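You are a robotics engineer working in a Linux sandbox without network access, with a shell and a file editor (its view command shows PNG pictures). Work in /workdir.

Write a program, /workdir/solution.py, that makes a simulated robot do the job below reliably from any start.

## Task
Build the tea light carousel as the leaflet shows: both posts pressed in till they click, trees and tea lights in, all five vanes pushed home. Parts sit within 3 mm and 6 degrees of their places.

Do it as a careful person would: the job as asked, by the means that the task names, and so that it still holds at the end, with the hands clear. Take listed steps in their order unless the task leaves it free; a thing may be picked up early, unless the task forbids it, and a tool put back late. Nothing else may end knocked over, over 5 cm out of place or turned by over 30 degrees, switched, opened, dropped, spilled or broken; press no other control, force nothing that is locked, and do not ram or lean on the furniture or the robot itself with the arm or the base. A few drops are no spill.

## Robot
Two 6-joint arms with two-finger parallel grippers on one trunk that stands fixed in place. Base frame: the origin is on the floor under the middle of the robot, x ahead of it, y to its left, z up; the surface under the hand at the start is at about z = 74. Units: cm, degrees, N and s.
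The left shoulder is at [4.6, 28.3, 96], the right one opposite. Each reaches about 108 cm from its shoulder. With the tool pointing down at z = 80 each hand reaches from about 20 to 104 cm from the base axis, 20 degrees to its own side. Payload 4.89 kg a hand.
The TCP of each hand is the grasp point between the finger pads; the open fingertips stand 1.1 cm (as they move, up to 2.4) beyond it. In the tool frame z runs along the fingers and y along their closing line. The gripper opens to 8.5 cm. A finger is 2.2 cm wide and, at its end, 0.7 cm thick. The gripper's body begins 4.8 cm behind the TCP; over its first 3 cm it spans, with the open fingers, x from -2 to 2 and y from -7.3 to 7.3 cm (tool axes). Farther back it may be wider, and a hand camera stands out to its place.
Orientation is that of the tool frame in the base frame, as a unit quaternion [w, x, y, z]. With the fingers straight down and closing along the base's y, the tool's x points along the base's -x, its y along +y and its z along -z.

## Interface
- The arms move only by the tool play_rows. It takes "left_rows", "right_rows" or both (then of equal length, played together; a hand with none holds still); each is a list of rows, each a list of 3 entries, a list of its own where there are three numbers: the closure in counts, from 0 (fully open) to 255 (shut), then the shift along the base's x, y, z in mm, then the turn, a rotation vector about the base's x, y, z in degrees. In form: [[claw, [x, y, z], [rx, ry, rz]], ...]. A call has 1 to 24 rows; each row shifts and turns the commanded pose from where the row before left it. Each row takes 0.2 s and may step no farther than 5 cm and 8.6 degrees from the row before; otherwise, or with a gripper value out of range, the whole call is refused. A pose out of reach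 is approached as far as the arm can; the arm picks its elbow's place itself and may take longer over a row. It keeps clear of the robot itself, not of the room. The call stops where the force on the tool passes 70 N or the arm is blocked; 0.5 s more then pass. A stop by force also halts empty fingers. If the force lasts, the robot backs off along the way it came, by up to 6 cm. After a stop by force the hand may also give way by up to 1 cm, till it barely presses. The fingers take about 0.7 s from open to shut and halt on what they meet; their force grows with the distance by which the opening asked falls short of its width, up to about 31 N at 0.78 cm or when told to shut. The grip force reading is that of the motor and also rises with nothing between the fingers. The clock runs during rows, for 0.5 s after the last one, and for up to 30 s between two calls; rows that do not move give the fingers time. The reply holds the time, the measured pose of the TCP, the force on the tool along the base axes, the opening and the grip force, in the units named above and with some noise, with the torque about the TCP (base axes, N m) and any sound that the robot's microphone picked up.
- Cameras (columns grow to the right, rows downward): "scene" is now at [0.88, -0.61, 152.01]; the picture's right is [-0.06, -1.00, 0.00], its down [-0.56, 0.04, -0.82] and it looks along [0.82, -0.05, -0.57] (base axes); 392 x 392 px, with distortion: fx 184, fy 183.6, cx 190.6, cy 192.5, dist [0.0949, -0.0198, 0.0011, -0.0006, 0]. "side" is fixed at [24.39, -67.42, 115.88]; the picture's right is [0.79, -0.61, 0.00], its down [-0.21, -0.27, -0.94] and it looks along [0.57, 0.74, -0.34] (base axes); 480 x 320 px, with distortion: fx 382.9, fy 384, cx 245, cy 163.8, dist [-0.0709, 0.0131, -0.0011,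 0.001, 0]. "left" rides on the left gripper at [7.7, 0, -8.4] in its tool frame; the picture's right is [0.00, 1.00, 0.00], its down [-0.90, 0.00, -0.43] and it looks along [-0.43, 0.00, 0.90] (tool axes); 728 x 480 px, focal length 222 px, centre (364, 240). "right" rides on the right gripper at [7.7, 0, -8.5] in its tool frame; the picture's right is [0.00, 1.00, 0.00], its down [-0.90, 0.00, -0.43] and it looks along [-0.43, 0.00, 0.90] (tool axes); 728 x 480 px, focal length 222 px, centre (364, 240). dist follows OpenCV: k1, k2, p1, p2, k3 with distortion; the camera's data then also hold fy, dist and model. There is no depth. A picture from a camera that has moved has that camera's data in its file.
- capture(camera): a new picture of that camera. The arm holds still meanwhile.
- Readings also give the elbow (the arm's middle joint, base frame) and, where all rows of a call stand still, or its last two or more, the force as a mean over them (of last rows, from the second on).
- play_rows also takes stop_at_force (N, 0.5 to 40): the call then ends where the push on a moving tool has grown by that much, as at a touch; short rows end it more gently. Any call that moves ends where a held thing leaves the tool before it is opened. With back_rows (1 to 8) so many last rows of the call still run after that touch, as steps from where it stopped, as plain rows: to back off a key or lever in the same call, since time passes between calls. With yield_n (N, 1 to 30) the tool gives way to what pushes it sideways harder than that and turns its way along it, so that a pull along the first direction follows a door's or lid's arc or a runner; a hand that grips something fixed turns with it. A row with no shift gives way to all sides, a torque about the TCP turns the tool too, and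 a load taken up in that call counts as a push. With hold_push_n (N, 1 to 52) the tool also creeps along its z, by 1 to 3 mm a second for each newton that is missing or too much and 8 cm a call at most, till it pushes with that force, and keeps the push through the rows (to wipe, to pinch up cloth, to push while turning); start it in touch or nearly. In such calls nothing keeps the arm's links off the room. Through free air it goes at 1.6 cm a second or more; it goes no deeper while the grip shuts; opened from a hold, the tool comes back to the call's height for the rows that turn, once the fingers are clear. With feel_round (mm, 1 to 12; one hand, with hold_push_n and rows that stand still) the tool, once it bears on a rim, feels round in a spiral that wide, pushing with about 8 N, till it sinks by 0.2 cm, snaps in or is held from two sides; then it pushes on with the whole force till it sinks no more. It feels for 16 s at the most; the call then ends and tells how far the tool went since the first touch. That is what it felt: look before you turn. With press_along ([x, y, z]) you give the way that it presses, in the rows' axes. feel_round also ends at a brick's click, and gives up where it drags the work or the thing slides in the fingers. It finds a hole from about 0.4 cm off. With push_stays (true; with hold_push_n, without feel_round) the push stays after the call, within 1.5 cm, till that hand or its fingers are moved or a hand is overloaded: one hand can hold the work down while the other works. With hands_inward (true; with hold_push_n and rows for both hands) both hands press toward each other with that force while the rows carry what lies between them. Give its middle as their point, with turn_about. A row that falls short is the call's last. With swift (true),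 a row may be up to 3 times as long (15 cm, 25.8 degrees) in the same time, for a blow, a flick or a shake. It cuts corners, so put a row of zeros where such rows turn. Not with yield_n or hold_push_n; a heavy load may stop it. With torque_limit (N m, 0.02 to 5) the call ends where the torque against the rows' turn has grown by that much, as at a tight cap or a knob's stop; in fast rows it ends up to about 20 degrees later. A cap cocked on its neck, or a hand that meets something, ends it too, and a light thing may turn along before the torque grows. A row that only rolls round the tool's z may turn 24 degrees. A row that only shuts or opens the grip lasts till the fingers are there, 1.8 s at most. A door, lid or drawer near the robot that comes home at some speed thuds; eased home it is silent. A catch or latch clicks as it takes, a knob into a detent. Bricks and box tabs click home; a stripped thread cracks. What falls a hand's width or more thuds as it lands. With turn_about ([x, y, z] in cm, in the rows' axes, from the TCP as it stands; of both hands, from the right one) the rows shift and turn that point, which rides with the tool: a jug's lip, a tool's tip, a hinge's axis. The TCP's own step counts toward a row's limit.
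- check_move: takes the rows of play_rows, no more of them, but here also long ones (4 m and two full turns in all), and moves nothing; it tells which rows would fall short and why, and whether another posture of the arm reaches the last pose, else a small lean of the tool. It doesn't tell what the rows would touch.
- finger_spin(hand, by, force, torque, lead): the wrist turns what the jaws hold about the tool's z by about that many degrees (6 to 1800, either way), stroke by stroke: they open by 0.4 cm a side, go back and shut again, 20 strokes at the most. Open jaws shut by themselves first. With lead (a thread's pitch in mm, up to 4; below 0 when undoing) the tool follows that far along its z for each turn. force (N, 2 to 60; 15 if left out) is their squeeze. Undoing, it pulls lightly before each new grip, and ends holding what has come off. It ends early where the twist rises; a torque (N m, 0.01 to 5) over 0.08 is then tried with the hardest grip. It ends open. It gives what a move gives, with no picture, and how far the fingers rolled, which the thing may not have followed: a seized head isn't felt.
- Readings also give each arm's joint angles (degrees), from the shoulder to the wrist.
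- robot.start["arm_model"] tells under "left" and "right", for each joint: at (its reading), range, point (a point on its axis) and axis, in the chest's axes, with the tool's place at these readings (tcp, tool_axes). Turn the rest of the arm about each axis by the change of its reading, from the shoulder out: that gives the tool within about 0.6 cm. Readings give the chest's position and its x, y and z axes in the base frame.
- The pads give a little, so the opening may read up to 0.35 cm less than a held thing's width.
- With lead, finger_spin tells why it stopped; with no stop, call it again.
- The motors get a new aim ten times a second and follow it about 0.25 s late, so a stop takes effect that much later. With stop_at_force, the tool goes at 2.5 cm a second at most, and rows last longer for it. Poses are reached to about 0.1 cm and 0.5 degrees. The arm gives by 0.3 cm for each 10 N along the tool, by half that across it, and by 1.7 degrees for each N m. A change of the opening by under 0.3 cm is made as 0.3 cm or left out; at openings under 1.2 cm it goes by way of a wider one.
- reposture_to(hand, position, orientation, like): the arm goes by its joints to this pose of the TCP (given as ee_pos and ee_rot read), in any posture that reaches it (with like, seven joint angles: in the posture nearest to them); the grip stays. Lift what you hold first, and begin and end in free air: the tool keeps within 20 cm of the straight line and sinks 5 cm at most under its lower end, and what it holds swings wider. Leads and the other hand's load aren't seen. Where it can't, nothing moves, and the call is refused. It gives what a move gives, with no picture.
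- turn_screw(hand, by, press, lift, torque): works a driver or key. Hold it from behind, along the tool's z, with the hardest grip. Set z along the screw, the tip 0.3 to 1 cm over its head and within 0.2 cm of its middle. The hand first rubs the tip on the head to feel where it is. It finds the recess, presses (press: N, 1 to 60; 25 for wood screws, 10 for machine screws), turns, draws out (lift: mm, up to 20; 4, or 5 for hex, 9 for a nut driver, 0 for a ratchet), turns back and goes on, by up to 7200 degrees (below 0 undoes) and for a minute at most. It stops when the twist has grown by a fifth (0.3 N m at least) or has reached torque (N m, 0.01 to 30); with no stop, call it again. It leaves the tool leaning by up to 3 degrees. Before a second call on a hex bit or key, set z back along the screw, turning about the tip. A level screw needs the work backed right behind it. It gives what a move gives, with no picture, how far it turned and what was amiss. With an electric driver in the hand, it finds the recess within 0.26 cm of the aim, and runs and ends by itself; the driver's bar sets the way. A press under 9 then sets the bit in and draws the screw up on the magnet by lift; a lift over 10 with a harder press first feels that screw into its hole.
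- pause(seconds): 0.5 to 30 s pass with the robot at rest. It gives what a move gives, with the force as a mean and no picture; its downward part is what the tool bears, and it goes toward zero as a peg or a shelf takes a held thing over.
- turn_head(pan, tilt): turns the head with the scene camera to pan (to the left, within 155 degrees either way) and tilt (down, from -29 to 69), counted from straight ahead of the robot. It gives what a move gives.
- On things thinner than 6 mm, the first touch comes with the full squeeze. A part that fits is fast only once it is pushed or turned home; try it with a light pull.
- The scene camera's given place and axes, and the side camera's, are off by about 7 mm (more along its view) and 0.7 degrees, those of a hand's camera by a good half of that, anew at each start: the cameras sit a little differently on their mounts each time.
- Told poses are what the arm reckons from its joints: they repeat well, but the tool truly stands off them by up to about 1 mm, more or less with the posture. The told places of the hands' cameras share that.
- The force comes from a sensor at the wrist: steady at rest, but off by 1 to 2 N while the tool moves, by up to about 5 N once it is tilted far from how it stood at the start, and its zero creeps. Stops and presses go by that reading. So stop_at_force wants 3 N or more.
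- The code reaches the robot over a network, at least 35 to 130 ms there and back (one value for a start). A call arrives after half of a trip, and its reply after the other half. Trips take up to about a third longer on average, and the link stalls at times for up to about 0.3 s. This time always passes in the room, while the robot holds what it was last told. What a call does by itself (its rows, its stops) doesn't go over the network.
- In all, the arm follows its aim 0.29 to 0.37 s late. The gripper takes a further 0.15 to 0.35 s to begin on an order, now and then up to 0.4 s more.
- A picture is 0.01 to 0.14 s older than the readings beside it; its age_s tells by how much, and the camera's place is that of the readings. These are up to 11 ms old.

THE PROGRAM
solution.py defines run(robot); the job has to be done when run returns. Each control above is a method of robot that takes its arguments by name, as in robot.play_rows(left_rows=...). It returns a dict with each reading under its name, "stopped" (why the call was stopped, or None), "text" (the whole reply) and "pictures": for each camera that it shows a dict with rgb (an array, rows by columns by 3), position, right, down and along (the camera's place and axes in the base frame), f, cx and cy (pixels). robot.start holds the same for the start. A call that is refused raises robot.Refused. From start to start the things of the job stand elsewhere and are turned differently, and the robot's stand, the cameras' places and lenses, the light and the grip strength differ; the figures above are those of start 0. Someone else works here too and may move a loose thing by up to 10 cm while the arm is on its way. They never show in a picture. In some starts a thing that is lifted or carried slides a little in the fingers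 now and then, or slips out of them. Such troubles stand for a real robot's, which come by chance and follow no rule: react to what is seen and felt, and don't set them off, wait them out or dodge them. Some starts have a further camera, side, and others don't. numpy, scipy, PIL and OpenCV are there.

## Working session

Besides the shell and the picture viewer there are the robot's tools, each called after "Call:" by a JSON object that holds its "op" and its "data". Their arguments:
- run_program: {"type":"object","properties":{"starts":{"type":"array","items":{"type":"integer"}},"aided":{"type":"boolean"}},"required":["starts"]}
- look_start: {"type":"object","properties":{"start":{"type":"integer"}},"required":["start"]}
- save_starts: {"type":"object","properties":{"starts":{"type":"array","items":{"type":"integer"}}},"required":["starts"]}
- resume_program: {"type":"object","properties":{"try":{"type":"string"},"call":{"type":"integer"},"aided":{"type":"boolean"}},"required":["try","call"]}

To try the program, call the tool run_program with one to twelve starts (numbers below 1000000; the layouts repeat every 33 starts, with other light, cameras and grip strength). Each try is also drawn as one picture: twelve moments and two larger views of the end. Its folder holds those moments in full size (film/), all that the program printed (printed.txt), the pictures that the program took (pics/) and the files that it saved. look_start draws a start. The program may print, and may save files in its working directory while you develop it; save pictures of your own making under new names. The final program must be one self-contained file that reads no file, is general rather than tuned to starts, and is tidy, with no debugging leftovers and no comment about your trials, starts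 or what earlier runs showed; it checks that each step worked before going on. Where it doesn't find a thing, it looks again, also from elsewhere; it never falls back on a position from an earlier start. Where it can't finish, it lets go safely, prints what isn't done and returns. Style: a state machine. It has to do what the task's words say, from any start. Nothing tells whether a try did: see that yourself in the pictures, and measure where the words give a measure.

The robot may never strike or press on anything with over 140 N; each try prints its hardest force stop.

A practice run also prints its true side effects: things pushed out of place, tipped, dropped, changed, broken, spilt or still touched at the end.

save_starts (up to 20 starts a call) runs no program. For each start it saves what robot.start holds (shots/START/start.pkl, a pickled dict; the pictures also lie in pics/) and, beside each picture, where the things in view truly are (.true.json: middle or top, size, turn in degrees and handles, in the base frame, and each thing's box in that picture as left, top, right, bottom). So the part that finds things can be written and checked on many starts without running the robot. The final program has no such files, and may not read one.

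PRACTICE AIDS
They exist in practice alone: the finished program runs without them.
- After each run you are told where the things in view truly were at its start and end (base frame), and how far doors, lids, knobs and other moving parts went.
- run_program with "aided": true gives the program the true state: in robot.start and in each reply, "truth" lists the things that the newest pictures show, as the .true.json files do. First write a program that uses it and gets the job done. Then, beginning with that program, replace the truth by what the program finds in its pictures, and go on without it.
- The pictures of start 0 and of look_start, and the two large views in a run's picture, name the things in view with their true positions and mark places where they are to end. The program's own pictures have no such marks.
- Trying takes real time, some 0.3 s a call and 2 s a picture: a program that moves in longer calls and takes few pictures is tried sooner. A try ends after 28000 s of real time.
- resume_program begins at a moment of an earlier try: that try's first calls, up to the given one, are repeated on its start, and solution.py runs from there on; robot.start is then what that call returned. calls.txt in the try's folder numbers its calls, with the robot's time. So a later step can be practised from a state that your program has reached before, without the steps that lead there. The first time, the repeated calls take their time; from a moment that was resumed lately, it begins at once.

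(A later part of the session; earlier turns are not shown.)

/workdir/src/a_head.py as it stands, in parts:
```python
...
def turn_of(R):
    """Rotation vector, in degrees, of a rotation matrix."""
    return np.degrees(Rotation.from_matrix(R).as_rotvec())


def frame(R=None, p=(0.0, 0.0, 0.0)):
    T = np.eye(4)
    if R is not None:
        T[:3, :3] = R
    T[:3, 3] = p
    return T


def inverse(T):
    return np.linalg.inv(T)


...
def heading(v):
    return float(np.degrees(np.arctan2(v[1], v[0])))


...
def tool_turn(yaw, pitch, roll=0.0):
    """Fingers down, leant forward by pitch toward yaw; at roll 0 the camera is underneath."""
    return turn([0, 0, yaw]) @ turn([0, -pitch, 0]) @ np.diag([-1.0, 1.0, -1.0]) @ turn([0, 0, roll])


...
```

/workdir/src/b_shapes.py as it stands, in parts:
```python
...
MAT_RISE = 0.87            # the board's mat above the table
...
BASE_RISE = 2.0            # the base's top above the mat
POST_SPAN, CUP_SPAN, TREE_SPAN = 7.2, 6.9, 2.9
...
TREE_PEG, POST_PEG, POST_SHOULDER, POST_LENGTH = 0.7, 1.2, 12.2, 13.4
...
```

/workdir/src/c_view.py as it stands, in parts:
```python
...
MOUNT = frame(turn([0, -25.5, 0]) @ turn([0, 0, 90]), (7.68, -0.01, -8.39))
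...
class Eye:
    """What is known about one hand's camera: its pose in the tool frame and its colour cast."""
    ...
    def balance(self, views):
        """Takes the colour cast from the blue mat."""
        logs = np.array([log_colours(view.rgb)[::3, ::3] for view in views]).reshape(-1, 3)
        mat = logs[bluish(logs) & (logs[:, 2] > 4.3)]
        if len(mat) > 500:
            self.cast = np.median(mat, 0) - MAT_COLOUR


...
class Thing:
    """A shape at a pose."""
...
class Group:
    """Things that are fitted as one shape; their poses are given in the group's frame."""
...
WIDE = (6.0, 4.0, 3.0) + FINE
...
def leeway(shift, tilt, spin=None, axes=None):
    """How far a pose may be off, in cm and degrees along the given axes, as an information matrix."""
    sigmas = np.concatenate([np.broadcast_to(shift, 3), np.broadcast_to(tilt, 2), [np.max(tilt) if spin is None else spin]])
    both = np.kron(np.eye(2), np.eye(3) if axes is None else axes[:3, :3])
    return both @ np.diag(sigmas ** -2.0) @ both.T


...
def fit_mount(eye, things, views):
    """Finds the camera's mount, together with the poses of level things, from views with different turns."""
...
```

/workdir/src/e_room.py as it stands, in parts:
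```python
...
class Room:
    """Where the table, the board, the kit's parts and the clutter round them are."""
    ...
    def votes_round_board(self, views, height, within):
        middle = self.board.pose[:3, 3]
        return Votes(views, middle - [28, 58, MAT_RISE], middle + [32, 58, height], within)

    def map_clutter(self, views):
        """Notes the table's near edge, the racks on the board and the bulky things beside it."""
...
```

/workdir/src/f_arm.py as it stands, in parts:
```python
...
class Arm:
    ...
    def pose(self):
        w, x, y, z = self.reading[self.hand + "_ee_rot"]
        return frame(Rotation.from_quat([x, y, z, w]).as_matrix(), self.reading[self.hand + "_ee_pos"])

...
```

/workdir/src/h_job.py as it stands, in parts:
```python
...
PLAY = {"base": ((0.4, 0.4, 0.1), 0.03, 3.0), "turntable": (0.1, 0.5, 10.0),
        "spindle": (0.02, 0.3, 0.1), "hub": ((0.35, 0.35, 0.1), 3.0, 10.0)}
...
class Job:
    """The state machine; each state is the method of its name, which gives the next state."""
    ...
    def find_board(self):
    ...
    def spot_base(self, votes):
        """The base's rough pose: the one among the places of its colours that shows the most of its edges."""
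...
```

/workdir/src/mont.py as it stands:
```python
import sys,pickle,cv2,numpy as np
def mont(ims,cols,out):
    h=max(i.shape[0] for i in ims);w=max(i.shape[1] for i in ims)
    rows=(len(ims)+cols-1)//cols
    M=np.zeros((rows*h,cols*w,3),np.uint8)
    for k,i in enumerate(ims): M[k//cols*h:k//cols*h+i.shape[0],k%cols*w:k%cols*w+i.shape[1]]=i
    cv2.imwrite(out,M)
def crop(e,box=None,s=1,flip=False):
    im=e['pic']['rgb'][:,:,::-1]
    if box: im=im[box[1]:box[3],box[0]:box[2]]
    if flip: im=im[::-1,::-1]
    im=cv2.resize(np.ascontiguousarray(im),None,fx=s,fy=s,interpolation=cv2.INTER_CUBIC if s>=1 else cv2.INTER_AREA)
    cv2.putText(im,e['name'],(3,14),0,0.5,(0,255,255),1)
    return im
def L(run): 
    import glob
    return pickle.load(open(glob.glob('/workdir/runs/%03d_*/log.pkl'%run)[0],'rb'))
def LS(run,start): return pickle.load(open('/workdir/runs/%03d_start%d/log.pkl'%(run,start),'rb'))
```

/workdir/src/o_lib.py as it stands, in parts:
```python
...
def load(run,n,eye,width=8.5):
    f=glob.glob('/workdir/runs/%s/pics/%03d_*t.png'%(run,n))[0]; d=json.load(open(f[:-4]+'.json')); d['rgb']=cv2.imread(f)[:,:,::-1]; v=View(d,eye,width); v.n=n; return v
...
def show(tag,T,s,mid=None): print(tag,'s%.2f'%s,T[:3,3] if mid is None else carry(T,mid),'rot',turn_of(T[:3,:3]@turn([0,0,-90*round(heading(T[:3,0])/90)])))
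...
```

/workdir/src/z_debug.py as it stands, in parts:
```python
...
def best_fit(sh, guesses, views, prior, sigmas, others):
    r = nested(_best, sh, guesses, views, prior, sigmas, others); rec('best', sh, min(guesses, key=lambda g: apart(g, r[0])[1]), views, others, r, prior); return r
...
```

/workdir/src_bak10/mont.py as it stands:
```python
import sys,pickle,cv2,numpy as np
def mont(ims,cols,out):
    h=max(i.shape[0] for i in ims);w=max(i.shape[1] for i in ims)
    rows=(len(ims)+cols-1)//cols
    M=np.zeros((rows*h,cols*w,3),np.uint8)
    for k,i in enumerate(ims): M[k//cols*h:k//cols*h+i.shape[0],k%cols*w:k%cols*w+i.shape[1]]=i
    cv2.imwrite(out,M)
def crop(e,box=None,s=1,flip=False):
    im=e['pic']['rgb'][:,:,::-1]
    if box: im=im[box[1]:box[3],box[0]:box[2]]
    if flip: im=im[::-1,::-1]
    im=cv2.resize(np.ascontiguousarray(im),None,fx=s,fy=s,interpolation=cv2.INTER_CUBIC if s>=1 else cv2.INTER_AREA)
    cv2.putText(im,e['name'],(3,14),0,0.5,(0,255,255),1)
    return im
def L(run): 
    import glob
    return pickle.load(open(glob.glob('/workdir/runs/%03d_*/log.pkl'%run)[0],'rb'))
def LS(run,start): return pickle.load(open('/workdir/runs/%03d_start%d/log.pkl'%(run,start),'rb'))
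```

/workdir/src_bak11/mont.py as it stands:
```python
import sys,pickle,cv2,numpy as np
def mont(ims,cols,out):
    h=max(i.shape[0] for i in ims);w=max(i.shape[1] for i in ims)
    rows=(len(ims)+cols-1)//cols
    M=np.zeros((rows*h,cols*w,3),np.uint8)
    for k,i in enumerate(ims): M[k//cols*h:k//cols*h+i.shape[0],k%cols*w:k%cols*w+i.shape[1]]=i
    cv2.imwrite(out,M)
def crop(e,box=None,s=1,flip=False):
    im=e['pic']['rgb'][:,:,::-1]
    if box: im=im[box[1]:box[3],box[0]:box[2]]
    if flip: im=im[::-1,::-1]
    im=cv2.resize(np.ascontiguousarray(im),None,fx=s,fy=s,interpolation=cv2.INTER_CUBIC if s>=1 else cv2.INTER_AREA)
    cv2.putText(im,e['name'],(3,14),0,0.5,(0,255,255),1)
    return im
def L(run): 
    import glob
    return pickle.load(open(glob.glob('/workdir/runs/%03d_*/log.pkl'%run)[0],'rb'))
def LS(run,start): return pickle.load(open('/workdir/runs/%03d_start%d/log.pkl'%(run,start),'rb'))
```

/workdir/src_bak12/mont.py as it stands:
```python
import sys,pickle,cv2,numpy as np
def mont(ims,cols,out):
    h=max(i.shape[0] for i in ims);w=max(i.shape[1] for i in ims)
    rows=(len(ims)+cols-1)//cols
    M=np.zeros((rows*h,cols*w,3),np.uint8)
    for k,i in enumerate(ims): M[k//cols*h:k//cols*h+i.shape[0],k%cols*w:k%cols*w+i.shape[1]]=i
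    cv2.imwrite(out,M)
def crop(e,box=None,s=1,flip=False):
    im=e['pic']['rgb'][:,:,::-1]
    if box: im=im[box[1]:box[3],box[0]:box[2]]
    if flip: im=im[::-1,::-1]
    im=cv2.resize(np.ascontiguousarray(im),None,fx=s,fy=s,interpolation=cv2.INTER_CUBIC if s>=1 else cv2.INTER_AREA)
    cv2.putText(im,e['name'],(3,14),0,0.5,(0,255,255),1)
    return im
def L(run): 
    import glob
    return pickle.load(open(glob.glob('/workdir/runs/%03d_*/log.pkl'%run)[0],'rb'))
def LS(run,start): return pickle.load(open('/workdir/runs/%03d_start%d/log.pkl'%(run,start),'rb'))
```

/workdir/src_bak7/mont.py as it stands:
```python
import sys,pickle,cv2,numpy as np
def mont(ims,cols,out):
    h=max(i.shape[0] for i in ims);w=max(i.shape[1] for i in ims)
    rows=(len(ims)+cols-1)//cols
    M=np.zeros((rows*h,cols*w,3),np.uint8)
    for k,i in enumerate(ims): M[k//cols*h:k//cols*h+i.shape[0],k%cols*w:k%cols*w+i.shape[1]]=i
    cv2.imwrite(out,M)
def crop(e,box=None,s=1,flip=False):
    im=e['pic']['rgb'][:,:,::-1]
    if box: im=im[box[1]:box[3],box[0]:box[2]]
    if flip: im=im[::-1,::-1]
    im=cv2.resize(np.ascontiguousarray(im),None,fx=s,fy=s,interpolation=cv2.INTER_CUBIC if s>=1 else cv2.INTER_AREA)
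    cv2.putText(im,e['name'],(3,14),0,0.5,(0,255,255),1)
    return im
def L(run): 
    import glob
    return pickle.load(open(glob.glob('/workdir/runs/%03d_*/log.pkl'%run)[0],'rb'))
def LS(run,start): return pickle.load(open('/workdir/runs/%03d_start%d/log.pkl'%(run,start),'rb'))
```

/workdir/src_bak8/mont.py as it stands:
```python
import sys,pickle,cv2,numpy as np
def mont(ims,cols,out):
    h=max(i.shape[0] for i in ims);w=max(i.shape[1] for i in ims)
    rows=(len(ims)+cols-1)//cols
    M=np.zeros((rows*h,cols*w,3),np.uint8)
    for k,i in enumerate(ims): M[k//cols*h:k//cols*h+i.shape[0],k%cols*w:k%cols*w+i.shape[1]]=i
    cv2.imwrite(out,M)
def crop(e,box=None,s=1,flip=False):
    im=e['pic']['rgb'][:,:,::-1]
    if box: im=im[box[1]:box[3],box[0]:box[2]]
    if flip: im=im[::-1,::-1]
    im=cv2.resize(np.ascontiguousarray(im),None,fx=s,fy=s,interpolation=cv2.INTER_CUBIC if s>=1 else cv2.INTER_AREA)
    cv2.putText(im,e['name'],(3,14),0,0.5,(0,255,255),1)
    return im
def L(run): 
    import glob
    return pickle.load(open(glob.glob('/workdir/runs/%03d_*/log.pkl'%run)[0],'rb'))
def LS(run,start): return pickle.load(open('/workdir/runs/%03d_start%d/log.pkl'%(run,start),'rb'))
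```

```bash
cd /workdir/runs/064_start3016; ls pics/*.png | sed 's/pics\///' | tr '\n' ' ' | sed 's/.png//g' | cut -c1-4000; grep capture calls.txt | awk '{print $1}' | tr '\n' ' '
```

```text
000_left 000_right 000_scene 000_side 005_left 009_right 011_right 013_right 016_right 018_right 021_right 023_right 027_left 030_left 032_left 034_left 037_left 039_left 042_left 047_left 051_left 055_left 058_left 065_right 070_right 075_right 079_right 082_right 087_left 090_left 092_left 094_left 098_left 1018_left 1020_left 1022_left 1024_left 1026_left 1028_left 102_left 1030_left 1032_left 1034_left 1036_left 1038_left 1040_left 1043_right 1045_right 1047_right 1049_right 1051_right 1053_right 1056_left 1059_left 1061_left 1063_left 1065_left 1069_left 106_left 1073_left 1104_left 1106_left 1110_right 1112_right 1114_right 1117_right 1119_right 1123_right 1127_right 1138_right 1140_right 1143_right 114_left 116_left 1172_right 1174_right 1176_right 1178_right 1182_left 1185_left 119_left 121_left 123_left 125_left 128_left 132_left 135_left 139_left 144_left 146_left 149_left 151_left 153_left 155_left 158_left 162_left 165_left 169_left 175_left 177_left 182_right 184_right 186_right 188_right 191_right 195_right 198_right 212_right 214_right 216_right 219_right 221_right 223_right 225_right 229_right 233_right 241_right 256_right 258_right 262_left 264_left 266_left 268_left 270_left 275_left 278_left 284_left 290_left 302_left 304_left 306_left 310_left 312_left 316_left 319_left 331_left 333_left 335_left 337_left 341_left 346_left 349_left 355_left 362_left 365_left 367_left 369_left 371_left 373_left 375_left 379_left 382_left 392_left 394_left 397_right 399_right 402_right 404_right 406_right 410_right 413_right 420_right 422_right 424_right 427_right 429_right 431_right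 433_right 437_right 440_right 473_right 475_right 477_right 480_right 482_right 484_right 486_right 490_right 493_right 525_right 527_right 529_right 531_right 534_right 536_right 538_right 542_right 545_right 556_right 558_right 561_right 570_right 572_right 575_right 609_right 611_right 613_right 615_right 617_right 619_right 621_right 623_right 626_right 631_right 634_right 663_right 665_right 668_right 670_right 672_right 675_right 677_right 682_right 685_right 691_right 693_right 696_right 703_right 705_right 708_right 714_right 716_right 719_right 725_right 727_right 731_right 738_right 747_right 749_right 751_right 753_right 756_right 758_right 760_right 762_right 765_right 767_right 769_right 771_right 773_right 775_right 778_left 780_left 782_left 784_left 786_left 788_left 809_left 811_left 813_left 816_left 818_left 820_left 823_left 825_left 827_left 829_left 831_left 833_left 836_right 838_right 840_right 842_right 844_right 846_right 861_right 863_right 877_right 879_right 881_right 883_right 885_right 897_right 899_right 939_left 941_left 976_left 978_left 980_left 982_left 984_left 986_left 
4 7 9 11 13 15 17 19 22 24 26 28 30 32 34 38 41 44 46 51 55 59 62 64 68 70 72 74 77 81 84 91 93 95 97 99 101 103 107 110 113 118 120 122 124 126 128 130 134 137 140 146 148 152 154 156 158 160 164 167 180 182 184 186 188 190 192 196 199 207 221 223 226 228 230 232 234 238 241 247 253 264 266 268 271 273 277 280 291 293 295 297 301 305 308 314 321 323 325 327 329 331 333 337 340 349 351 354 356 358 360 362 366 369 376 378 380 382 384 386 388 392 395 427 429 431 433 435 437 439 443 446 477 479 481 483 485 487 489 493 496 507 509 512 520 522 525 558 560 562 564 566 568 570 572 575 579 582 611 613 615 617 619 622 624 629 632 638 640 643 649 651 654 660 662 665 671 673 676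 683 692 694 696 698 700 702 704 706 709 711 713 715 717 719 722 724 726 728 730 732 752 754 756 759 761 763 765 767 769 771 773 775 778 780 782 784 786 788 803 805 818 820 822 824 826 838 840 879 881 915 917 919 921 923 925 956 958 960 962 964 966 968 970 972 974 976 978 981 983 985 987 989 991 994 996 998 1000 1002 1006 1010 1041 1043 1047 1049 1051 1053 1055 1059 1063 1074 1076 1079 1108 1110 1112 1114 1117 1120 
```

```bash
mkdir -p /workdir/v; cd /workdir/src; cat > o_m.py <<'E'
import sys,glob,cv2,numpy as np
from mont import mont
run=sys.argv[1]; ns=[int(x) for x in sys.argv[2].split(',')]; box=eval(sys.argv[3]) if len(sys.argv)>3 else None; s=float(sys.argv[4]) if len(sys.argv)>4 else 1; cols=int(sys.argv[5]) if len(sys.argv)>5 else 4
ims=[]
for n in ns:
    f=glob.glob('/workdir/runs/%s/pics/%03d_*t.png'%(run,n))[0]; im=cv2.imread(f)
    if box: im=im[box[1]:box[3],box[0]:box[2]]
    im=cv2.resize(im,None,fx=s,fy=s,interpolation=cv2.INTER_CUBIC if s>=1 else cv2.INTER_AREA); cv2.putText(im,f.split('/')[-1][:-4],(3,14),0,0.5,(0,255,255),1); ims.append(im)
mont(ims,cols,'/workdir/v/m.png')
E
python3 o_m.py 064_start3016 663,665,668,670,682,685,691,693,696,703,705,708,714,716,719,725,727,731,738,747 "(244,120,484,340)" 1.6 5
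```

```text
(no output)
```

View /workdir/v/m.png

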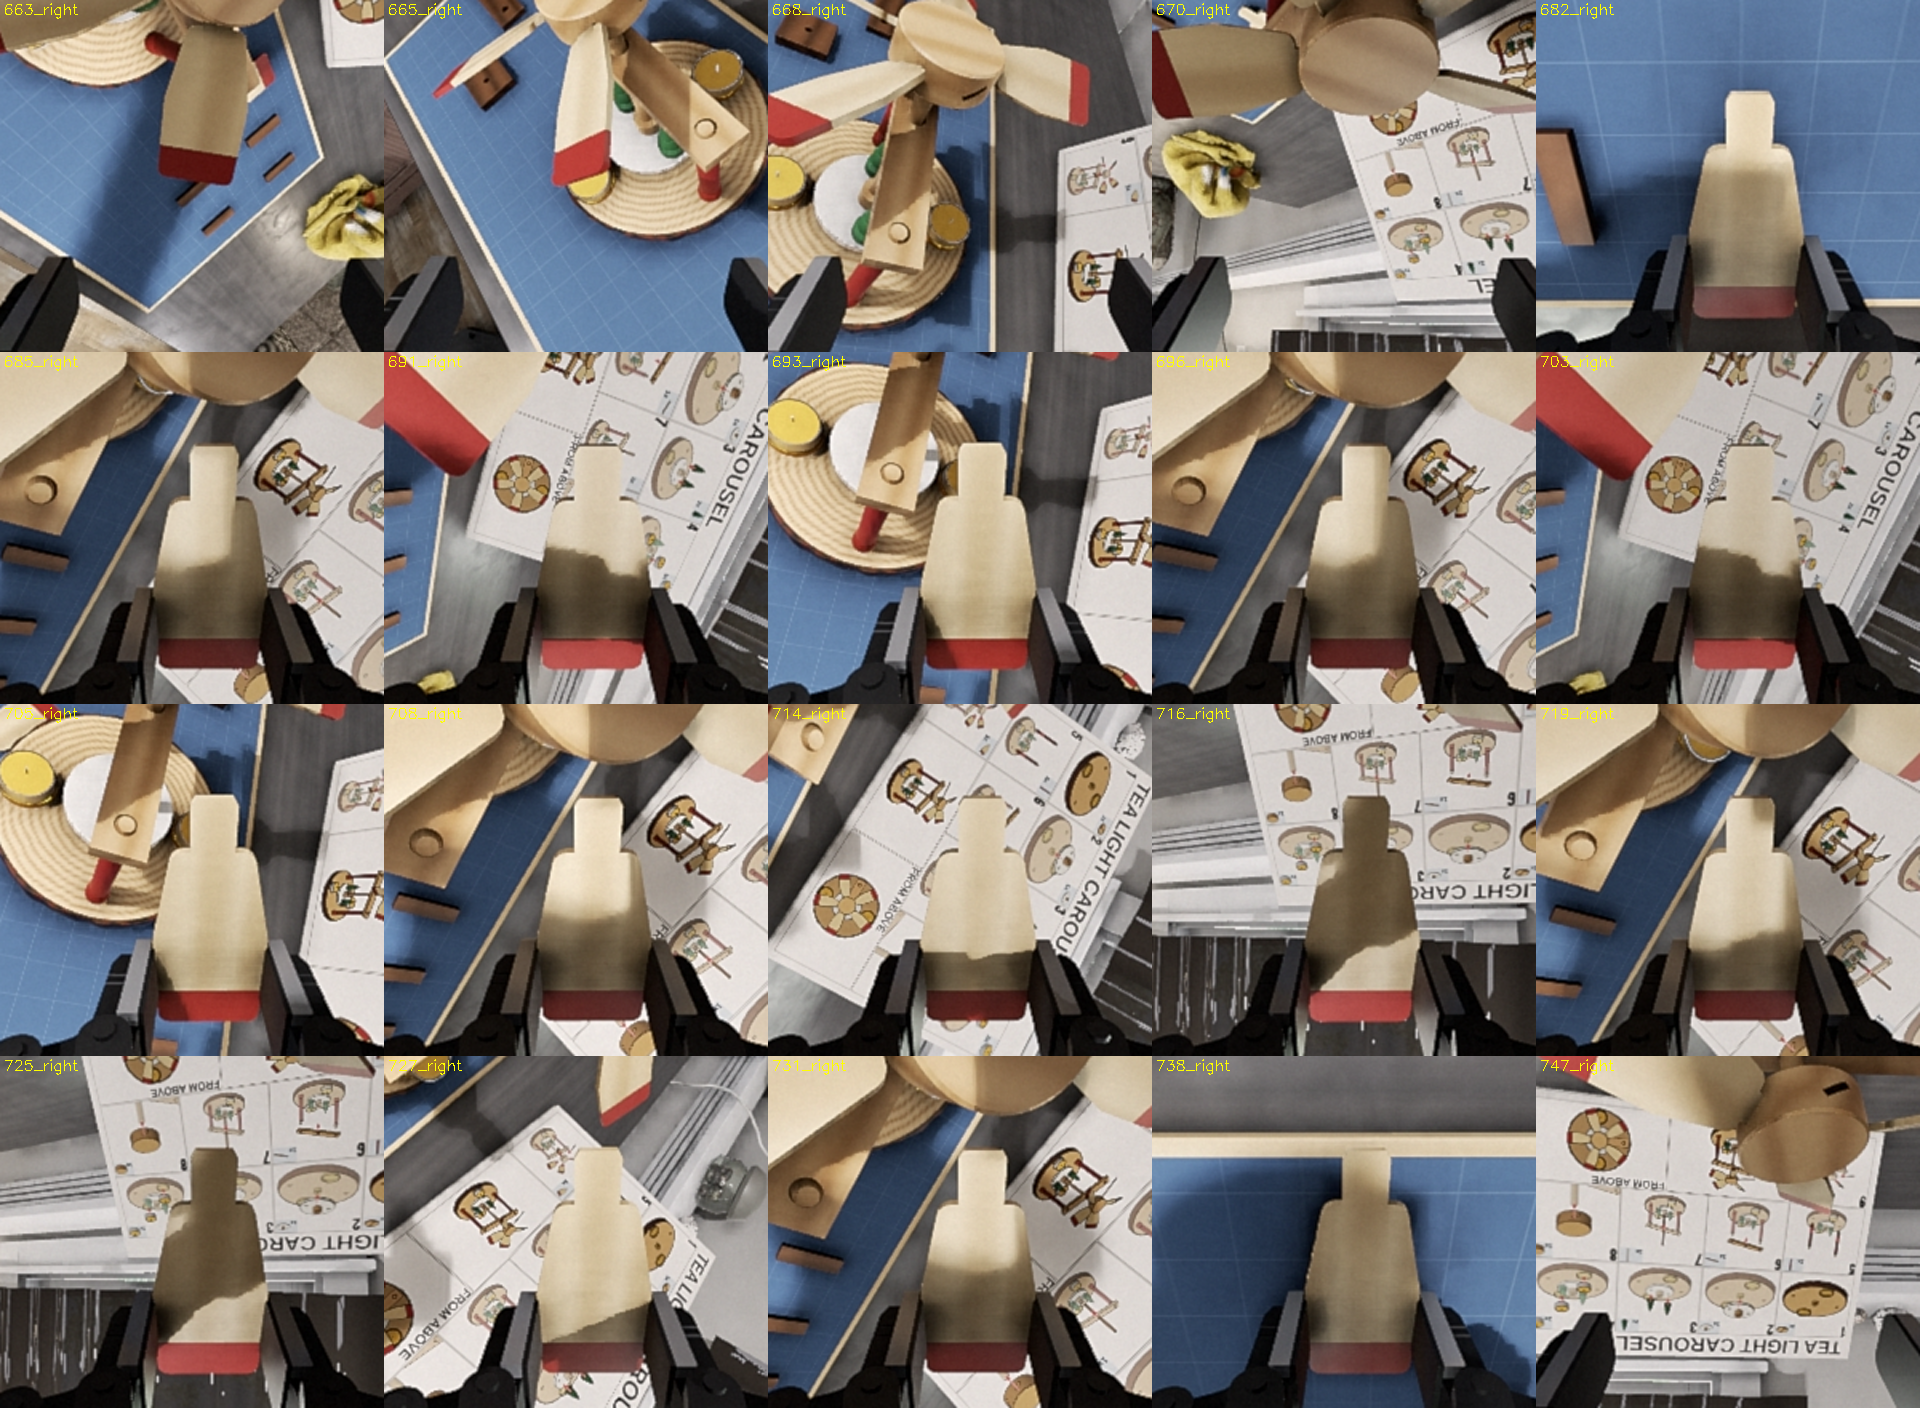

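```bash
cd /workdir/src; cat o_19b.py; ls /workdir/runs/064_start3019/pics/*.png | sed 's/.*pics\///' | tr '\n' ' ' | sed 's/.png//g' | cut -c1-2500; echo; cat e_room.py; ls /workdir/runs/064_start3019; nproc
```

```text
exec(open('o_lib.py').read())
R='064_start3019'
el,base=calib(R,[41,45,49,53,57],[27,29,31,34,36,38],(83.9,0))
eye=Eye(); eye.balance([load(R,n,eye) for n in [9,11,13,16,18,20,23]]); V=[load(R,n,eye) for n in (63,68,72,76,79)]
for v in V: print(v.n,v.pose[:3,3],v.pose[:3,2],v.pose[:3,0])
def out(tag,b,s): print(tag,(inverse(MOUNT)@eye.mount)[:3,3],turn_of((inverse(MOUNT)@eye.mount)[:3,:3]),'s%.2f'%s,b.middle,[round(fit(b.shape,b.pose,[v],leeway(.001,.001),(0.7,))[1],2) for v in V])
for d in [(0,0,0),(0.1,0,0),(0,0.1,0),(0,0,0.1),(0,0,-0.1),(0,0,0.3),(0,0,-0.3),(0,0,-0.6),(-0.2,0.1,-0.2)]:
    b=Thing('base',shifted(base.pose,d)); eye.mount=MOUNT.copy(); out(str(d),b,fit_mount(eye,[b],V)); out('   again',b,fit_mount(eye,[b],V))
000_left 000_right 000_scene 000_side 005_left 009_right 011_right 013_right 016_right 018_right 020_right 023_right 027_left 029_left 031_left 034_left 036_left 038_left 041_left 045_left 049_left 053_left 057_left 063_right 068_right 072_right 076_right 079_right 083_left 086_left 088_left 090_left 093_left 097_left 101_left 109_left 111_left 114_left 116_left 118_left 122_left 124_left 128_left 132_left 135_left 141_left 143_left 145_left 147_left 150_left 152_left 154_left 159_left 162_left 165_left 171_left 173_left 178_right 181_right 183_right 185_right 187_right 192_right 195_right 209_right 211_right 213_right 215_right 218_right 220_right 222_right 226_right 229_right 236_right 251_right 253_right 257_left 260_left 262_left 264_left 266_left 270_left 273_left 288_left 290_left 293_left 295_left 297_left 301_left 304_left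 317_right 319_right 321_right 324_right 326_right 330_right 333_right 339_right 345_right 353_right 359_right 365_right 371_right 378_right 384_right 390_right 396_right 403_right 409_right 414_right 420_right 426_right 433_right 439_right 445_right 451_right 456_right 463_right 469_right 



# --------------------------------------------------------------------------- the room

TABLE_HEIGHT = 74.0
SIDE_ROOM = 68.0           # the arms stay within this distance of the board's middle, sideways
FAR = 4.0                  # gaps wider than this are all alike


def disc(radius):
    size = 2 * round(radius / Votes.STEP) + 1
    return cv2.getStructuringElement(cv2.MORPH_ELLIPSE, (size, size))


def tidied(mask, close, clear):
    """The mask with its gaps filled and its specks removed, up to the given radii."""
    mask = cv2.morphologyEx(mask.astype(np.uint8), cv2.MORPH_CLOSE, disc(close))
    return cv2.morphologyEx(mask, cv2.MORPH_OPEN, disc(clear)) > 0


def nearest(views, spot):
    return sorted(views, key=lambda view: np.linalg.norm(view.pose[:3, 3] - spot))[:4]


class Room:
    """Where the table, the board, the kit's parts and the clutter round them are."""

    def __init__(self):
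        self.table, self.table_edge = TABLE_HEIGHT, 0.0
        self.board = None
        self.parts = []
        self.phantoms = []    # what a close look has shown to be no part
        self.bumps = []       # grasps on the way to which the fingers met something
        self.clutter, self.clutter_corner = np.full((1, 1, 1), np.inf), np.zeros(3)

    @property
    def mat(self):
        return self.table + MAT_RISE

    def others(self, *parts):
        return [part for part in self.parts if part not in parts]

    def find_board(self, views):
        """Looks for a blue rectangle of the mat's size; tells whether there is one."""
        votes = Votes(views, (35, -90, self.mat), (125, 90, self.mat + 0.1), within=80.0)
        labels, count = ndimage.label(tidied(votes.level(self.mat)[BLUE] > 0.45, 1.2, 0.8))
        for label in range(1, count + 1):
            corners = cv2.boxPoints(cv2.minAreaRect(np.argwhere(labels == label).astype(np.float32))) * Votes.STEP
            short, long = sorted((corners[1] - corners[0], corners[2] - corners[1]), key=np.linalg.norm)
            if np.all(np.abs(np.linalg.norm([short, long], axis=1) - 2 * MAT_HALF) < 4.0):
                self.board = Thing("board", yawed(wrap(heading(long) - 90, 180), votes.low + [*corners.mean(0), 0]))
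                return True
        return False

    def votes_round_board(self, views, height, within):
        middle = self.board.pose[:3, 3]
        return Votes(views, middle - [28, 58, MAT_RISE], middle + [32, 58, height], within)

    def map_clutter(self, views):
        """Notes the table's near edge, the racks on the board and the bulky things beside it."""
        votes = self.votes_round_board(views, 3.0, 75.0)
        shape = votes.seen.shape
        ground = votes.places(np.arange(votes.seen.size).reshape(shape)[..., 0])
        local = carry(inverse(self.board.pose), ground)[..., :2]
        on_board = np.all(np.abs(local) < MAT_HALF + BOARD_RIM, -1)
        before = (np.abs(local[..., 1]) < MAT_HALF[1]) & (local[..., 0] < 0) & ~on_board
        bare = votes.level(self.table)[DULL] > 0.6
        rows = np.flatnonzero(before.sum(1) > 50)
        rows = rows[(bare & before).sum(1)[rows] > 0.45 * before.sum(1)[rows]]
        self.table_edge = min(ground[rows, 0, 0].min(initial=np.inf), ground[on_board, 0].min()) - 0.5
        racks = tidied(votes.level(self.mat + RACK_RISE - 0.3)[BROWN] > 0.45, 1.2, 0.8) & on_board
        plain = np.maximum(*(votes.level(z)[[BLUE, DULL]].sum(0) for z in (self.table + 0.4, self.table + 2.4)))
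        beside = ~on_board & (ground[..., 0] > self.table_edge + 8) & (votes.seen[..., 2] >= 3)
        heaps = tidied((plain < 0.25) & beside, 1.2, 2.8)
        heaps = ndimage.distance_transform_edt(ndimage.binary_fill_holes(heaps)) * Votes.STEP
        tops = np.where(heaps > 0, self.table + 2 + 2.5 * heaps, np.where(racks, self.mat + RACK_RISE, 0))
        solid = votes.low[2] + Votes.STEP * np.arange(80) < tops[..., None]
        self.clutter = ndimage.distance_transform_edt(~solid, Votes.STEP).astype(np.float32) - Votes.STEP / 2
        self.clutter_corner = votes.low

    def clutter_distance(self, points):
        cells = np.moveaxis((points - self.clutter_corner) / Votes.STEP, -1, 0)
        return ndimage.map_coordinates(self.clutter, cells, order=1, mode="constant", cval=99.0)

    def gaps(self, points, radii, skip=()):
        """How far sets of balls with centres (..., n, 3) stay from each obstacle, as an array (obstacle, ...)."""
        ahead, above = self.table_edge - points[..., 0], points[..., 2] - self.table
        table = np.hypot(np.maximum(ahead, 0), np.maximum(above, 0)) + np.minimum(np.maximum(ahead, above), 0)
        gaps = [table - radii, self.clutter_distance(points) - radii]
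        if self.board:
            gaps.append(SIDE_ROOM - np.abs(points[..., 1] - self.board.pose[1, 3]) - radii)
            gaps += [thing.clearance(points, radii, FAR) for thing in [self.board] + self.others(*skip)]
        return np.minimum([gap.min(-1) for gap in gaps], FAR)

    def bump_cost(self, tools):
        """The cost of grasps that are much like those that have failed."""
        alike = [(np.linalg.norm((tools - bump)[..., :3, 3], axis=-1) < 2.0) & (np.abs(tools[..., :3, 1] @ bump[:3, 1]) > 0.9)
                 for bump in self.bumps]
        return np.take([0.0, 3.0, np.inf], sum(alike), mode="clip")

    def elbow_room(self, points, part):
        """How far points are from the clutter and from all parts but one."""
        return np.min([self.clutter_distance(points)] + [other.clearance(points, cap=20.0) for other in self.others(part)], 0)

    def settle(self, part, views):
        """Fits a loose part to the views, and gives the share of its edges that are seen."""
        pose, support = settle(part.kind, part.pose, views, self.others(part))
        if part.kind == "spindle" and pose[2, 2] > 0.9 and pose[2, 3] < self.mat + 2.8:
            pose = shifted(pose, (self.mat - pose[2, 3]) * pose[:3, 2] / pose[2, 2])    # the rack hides its foot
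        if part.kind in ("light", "hub") and 0.99 < pose[2, 2]:    # their lean is hard to see
            upright = frame(swing(pose[:3, 2], UP) @ pose[:3, :3], pose[:3, 3])
            upright, backing = fit(part.shape, upright, views, leeway(0.2, 0.03, 3.0), WIDE[2:], self.others(part))
            if backing > support - 0.06:
                pose, support = upright, backing
        middle = carry(pose, part.centre)
        if part.kind == "vane" and pose[2, 2] > 0.99 and abs(middle[2] - self.mat - part.half[2]) < 0.3:    # flat on the mat
            pose = yawed(heading(pose[:3, 0]), (*middle[:2], self.mat + part.half[2])) @ frame(None, -part.centre)
        part.pose = pose
        return support

    def could_hold(self, part, slack=0.0):
        """Whether a part can really be where it seems to be: borne by something, and not in the place of something else."""
        centres, radii = carry(part.pose, part.shape.balls[:, :3]), part.shape.balls[:, 3]
        others = self.others(part)
        gaps = np.array([self.clutter_distance(centres) - radii] + [other.clearance(centres, radii) for other in others])
        heights = np.minimum(centres[:, 2] - radii - self.table, self.board.clearance(centres, radii))
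        rise = heights.max() if part.kind == "spindle" else heights.min()
        if np.min(centres[:, 2] - radii) < self.table - 1.0 or (rise > 1.3 + slack and gaps.min() > 0.6 + slack):
            return False
        local = carry(inverse(self.board.pose), centres)
        on_rim = (np.abs(np.max(np.abs(local[:, :2]) - MAT_HALF, 1) - BOARD_RIM / 2) < 1.0) & (local[:, 2] < 0.9)
        if part.kind == "spindle" and on_rim.mean() > 0.8:    # the rim looks just like it
            return False
        if part.middle[0] < self.table_edge - 1 or self.clutter_distance(part.middle[None])[0] < -0.15:
            return False
        return not any(np.mean(gap < -0.55) > 0.25 or np.linalg.norm(other.middle - part.middle) < 1.2
                       for other, gap in zip(others, gaps[1:]))

    def identify(self, kind, count, votes, views):
        """Adds up to count parts of a kind, those that both colours and edges speak for, and gives them."""
        found, doubtful = [], []

        def accept(part):
            if len(found) < count and self.could_hold(part):
                found.append(part)
                self.parts.append(part)

        for pose in votes.search(kind):
            if len(found) == count or len(doubtful) > 14:
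                break
            part = Thing(kind, pose)
            if self.could_hold(part, slack=1.5):
                middle = part.middle
                support = self.settle(part, nearest(views, middle)) * (np.linalg.norm(part.middle - middle) < 3.5)
                support *= 0.8 ** sum(other.kind == kind and np.linalg.norm(other.middle - middle) < 2.5 for other in self.phantoms)
                if support > CERTAIN:
                    accept(part)
                else:
                    doubtful.append((support, part))
        for support, part in sorted(doubtful, key=lambda candidate: -candidate[0]):
            if support > RECOGNISED:
                accept(part)
        return found
calls.txt
film
film.png
pics
printed.txt
solution.py
2
```

```bash
cd /workdir/src; cat > o_19c.py <<'E'
exec(open('o_lib.py').read())
import time
R='064_start3019'
room=Room(); eyes={'l':Eye(),'r':Eye()}
V=[load(R,5,eyes['l'])]; eyes['l'].balance(V); v=[load(R,9,eyes['r'])]; eyes['r'].balance(v); V+=v
print(room.find_board(V))
sr=[load(R,n,eyes['r']) for n in (11,13,16,18,20,23)]; eyes['r'].balance(sr)
sl=[load(R,n,eyes['l']) for n in (27,29,31,34,36,38)]; eyes['l'].balance(sl)
views=sr+sl
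votes=room.votes_round_board(views,19.0,46.0); room.map_clutter(views)
class J: pass
j=J(); j.views=views; j.room=room
base=Thing('base',Job.spot_base(j,votes)); print('spot',base.middle,heading(base.pose[:3,0]))
def out(tag,eye,s): print(tag,(inverse(MOUNT)@eye.mount)[:3,3],turn_of((inverse(MOUNT)@eye.mount)[:3,:3]),'s%.2f'%s,base.middle,heading(base.pose[:3,0]))
out('L',eyes['l'],fit_mount(eyes['l'],[base],[load(R,n,eyes['l']) for n in (41,45,49,53,57)])); h=[base.pose[2,3]]
out('R',eyes['r'],fit_mount(eyes['r'],[base],[load(R,n,eyes['r']) for n in (63,68,72,76,79)])); h+=[base.pose[2,3]]
room.table=np.mean(h)-BASE_RISE-MAT_RISE; print('table',room.table)
room.find_board(views); room.map_clutter(views); room.parts=[base]
pickle.dump((eyes['l'].mount,eyes['r'].mount,eyes['r'].cast,base.pose,room.table),open('/tmp/c19.pkl','wb'))
eye=eyes['r']
b=base.pose
parts=[base]+[Thing('post',b@frame(None,(0,y,-POST_PEG))) for y in (-POST_SPAN,POST_SPAN)]
G=Group([Thing(p.kind,inverse(b)@p.pose) for p in parts])
T,s=best_fit(G,[b],[load(R,n,eye) for n in (317,319)],leeway(*PLAY['base']),WIDE,[]); show('AIM base',T,s)
for n in (326,330,333,339,345,353,359,365,371,378,384,390,396,403,409,414,420,426,433,439,445,451,456,463,469):
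    v=load(R,n,eye,2.6); print(n,v.tool[:3,3],turn_of(v.tool[:3,:3]@tool_turn(0,0).T))
E
time python3 o_19c.py
```

```text
True
spot [84.9  -0.25 76.37] -0.15339826531988018
L [0.3  0.01 0.41] [-0.2  -0.32  0.36] s0.83 [83.91 -0.05 76.31] -0.264401478039819
R [ 0.34  0.03 -1.73] [-0.13  0.1  -0.14] s0.83 [83.83 -0.05 76.34] 0.0313676517161423
table 73.95258980435388
AIM base s0.72 [83.84 -0.07 76.94] rot [-0.01  0.01 -0.19]
326 [64.43  4.17 80.63] [ 28.88 -18.09  95.26]
330 [63.85  6.07 79.67] [ 28.33 -18.46  94.91]
333 [83.76  0.36 92.03] [ 23.26 -23.42  87.71]
339 [83.79  0.31 92.01] [ 23.74 -23.1   87.55]
345 [83.81  0.36 92.01] [ 23.73 -23.11  87.55]
353 [83.83  0.26 92.03] [ 23.77 -23.2   87.62]
359 [83.81  0.35 92.  ] [ 24.11 -23.61  87.56]
365 [83.86  0.36 92.04] [ 24.11 -23.61  87.56]
371 [83.87  0.25 92.04] [ 24.49 -24.02  87.49]
378 [83.87  0.35 92.02] [ 24.49 -24.02  87.49]
384 [83.83  0.27 92.02] [ 24.92 -23.64  87.33]
390 [83.8   0.33 92.04] [ 24.49 -23.96  87.5 ]
396 [83.83  0.36 92.01] [ 24.93 -23.69  87.37]
403 [83.8   0.28 92.05] [ 24.6  -24.11  87.5 ]
409 [83.78  0.32 92.04] [ 24.97 -23.74  87.37]
414 [83.87  0.21 91.98] [ 24.97 -23.73  87.37]
420 [83.82  0.35 91.98] [ 24.98 -23.73  87.36]
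426 [83.83  0.27 92.02] [ 24.59 -24.1   87.5 ]
433 [83.83  0.36 91.96] [ 24.99 -23.73  87.36]
439 [83.82  0.25 91.95] [ 24.94 -24.03  87.37]
445 [83.81  0.26 91.99] [ 25.05 -24.23  87.33]
451 [83.83  0.3  92.06] [ 25.07 -24.21  87.32]
456 [83.89  0.34 91.96] [ 25.05 -24.24  87.33]
463 [83.89  0.32 92.06] [ 25.05 -24.22  87.35]
469 [83.88  0.35 92.04] [ 25.18 -24.33  87.32]
real	0m7.194s
user	0m7.069s
sys	0m0.678s
```

```bash
cd /workdir/src; python3 o_m.py 064_start3019 321,324,326,330,333,339,414,420,469 None 0.85 3; grep -n "def settle" -A32 d_find.py; grep -n "BRIDGE\|^CERTAIN\|^RECOG\|^GLIMPSED\|BASE_RISE" a_head.py b_shapes.py d_find.py | head -30
```

```text
142:def settle(kind, rough, views, others):
143-    """Fits a roughly known part to the views; gives its pose and the share of its edges that are seen there."""
144-    pose, support = best_fit(SHAPES[kind], likely_poses(kind, rough), views, leeway(0.7, 12.0), WIDE, others)
145-    if kind in LOOKALIKES and support > 0.3:
146-        guesses = [pose @ change for change in LOOKALIKES[kind]]
147-        return best_fit(SHAPES[kind], guesses, views, leeway((0.1, 0.1, 0.5), 2.0, 10.0, pose), WIDE[2:], others)
148-    return pose, support
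b_shapes.py:146:BASE_RISE = 2.0            # the base's top above the mat
b_shapes.py:151:BRIDGE_THICKNESS = 1.0
b_shapes.py:162:    shape.block(-BASE_RISE, 0, 9.3).block(0, BEARING_TOP, 0.9)
b_shapes.py:201:    shape = Shape(0.2).prism([(-8.7, -1.3), (8.7, -1.3), (8.7, 1.3), (-8.7, 1.3)], 0, BRIDGE_THICKNESS)
b_shapes.py:204:        shape.hole((x, 0, BRIDGE_THICKNESS), radius)
b_shapes.py:205:    return shape.block(0, BRIDGE_THICKNESS, half=(8.7, 1.3))
d_find.py:124:GLIMPSED, RECOGNISED, CERTAIN = 0.28, 0.45, 0.62
```

View /workdir/v/m.png

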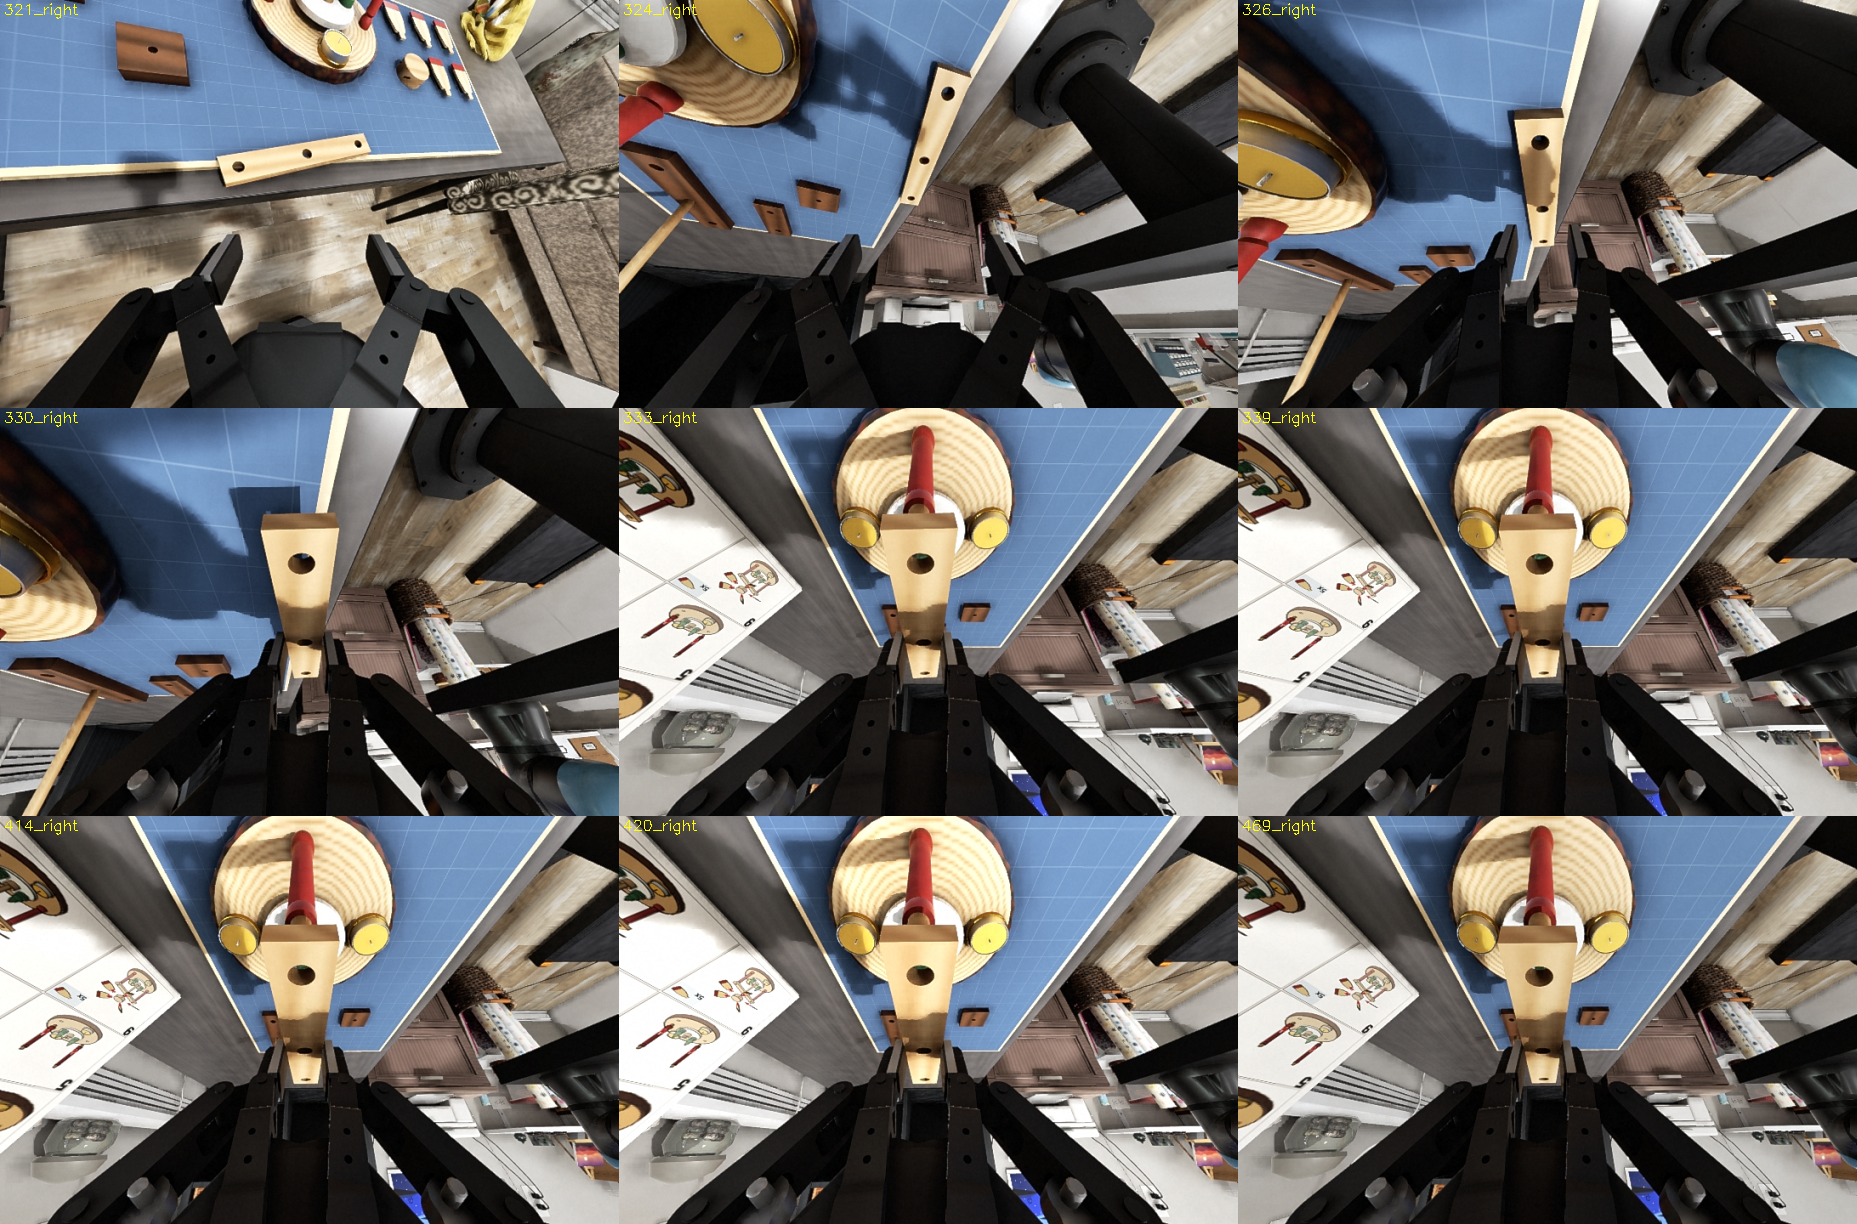

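Call:
{"op": "save_starts", "data": {"starts": [3019,3016,3013]}}

```text
shots/3019: start.pkl, pics/000_scene.true.json, pics/000_right.true.json, pics/000_left.true.json, pics/000_side.true.json
shots/3016: start.pkl, pics/000_scene.true.json, pics/000_right.true.json, pics/000_left.true.json, pics/000_side.true.json
shots/3013: start.pkl, pics/000_scene.true.json, pics/000_right.true.json, pics/000_left.true.json, pics/000_side.true.json
```

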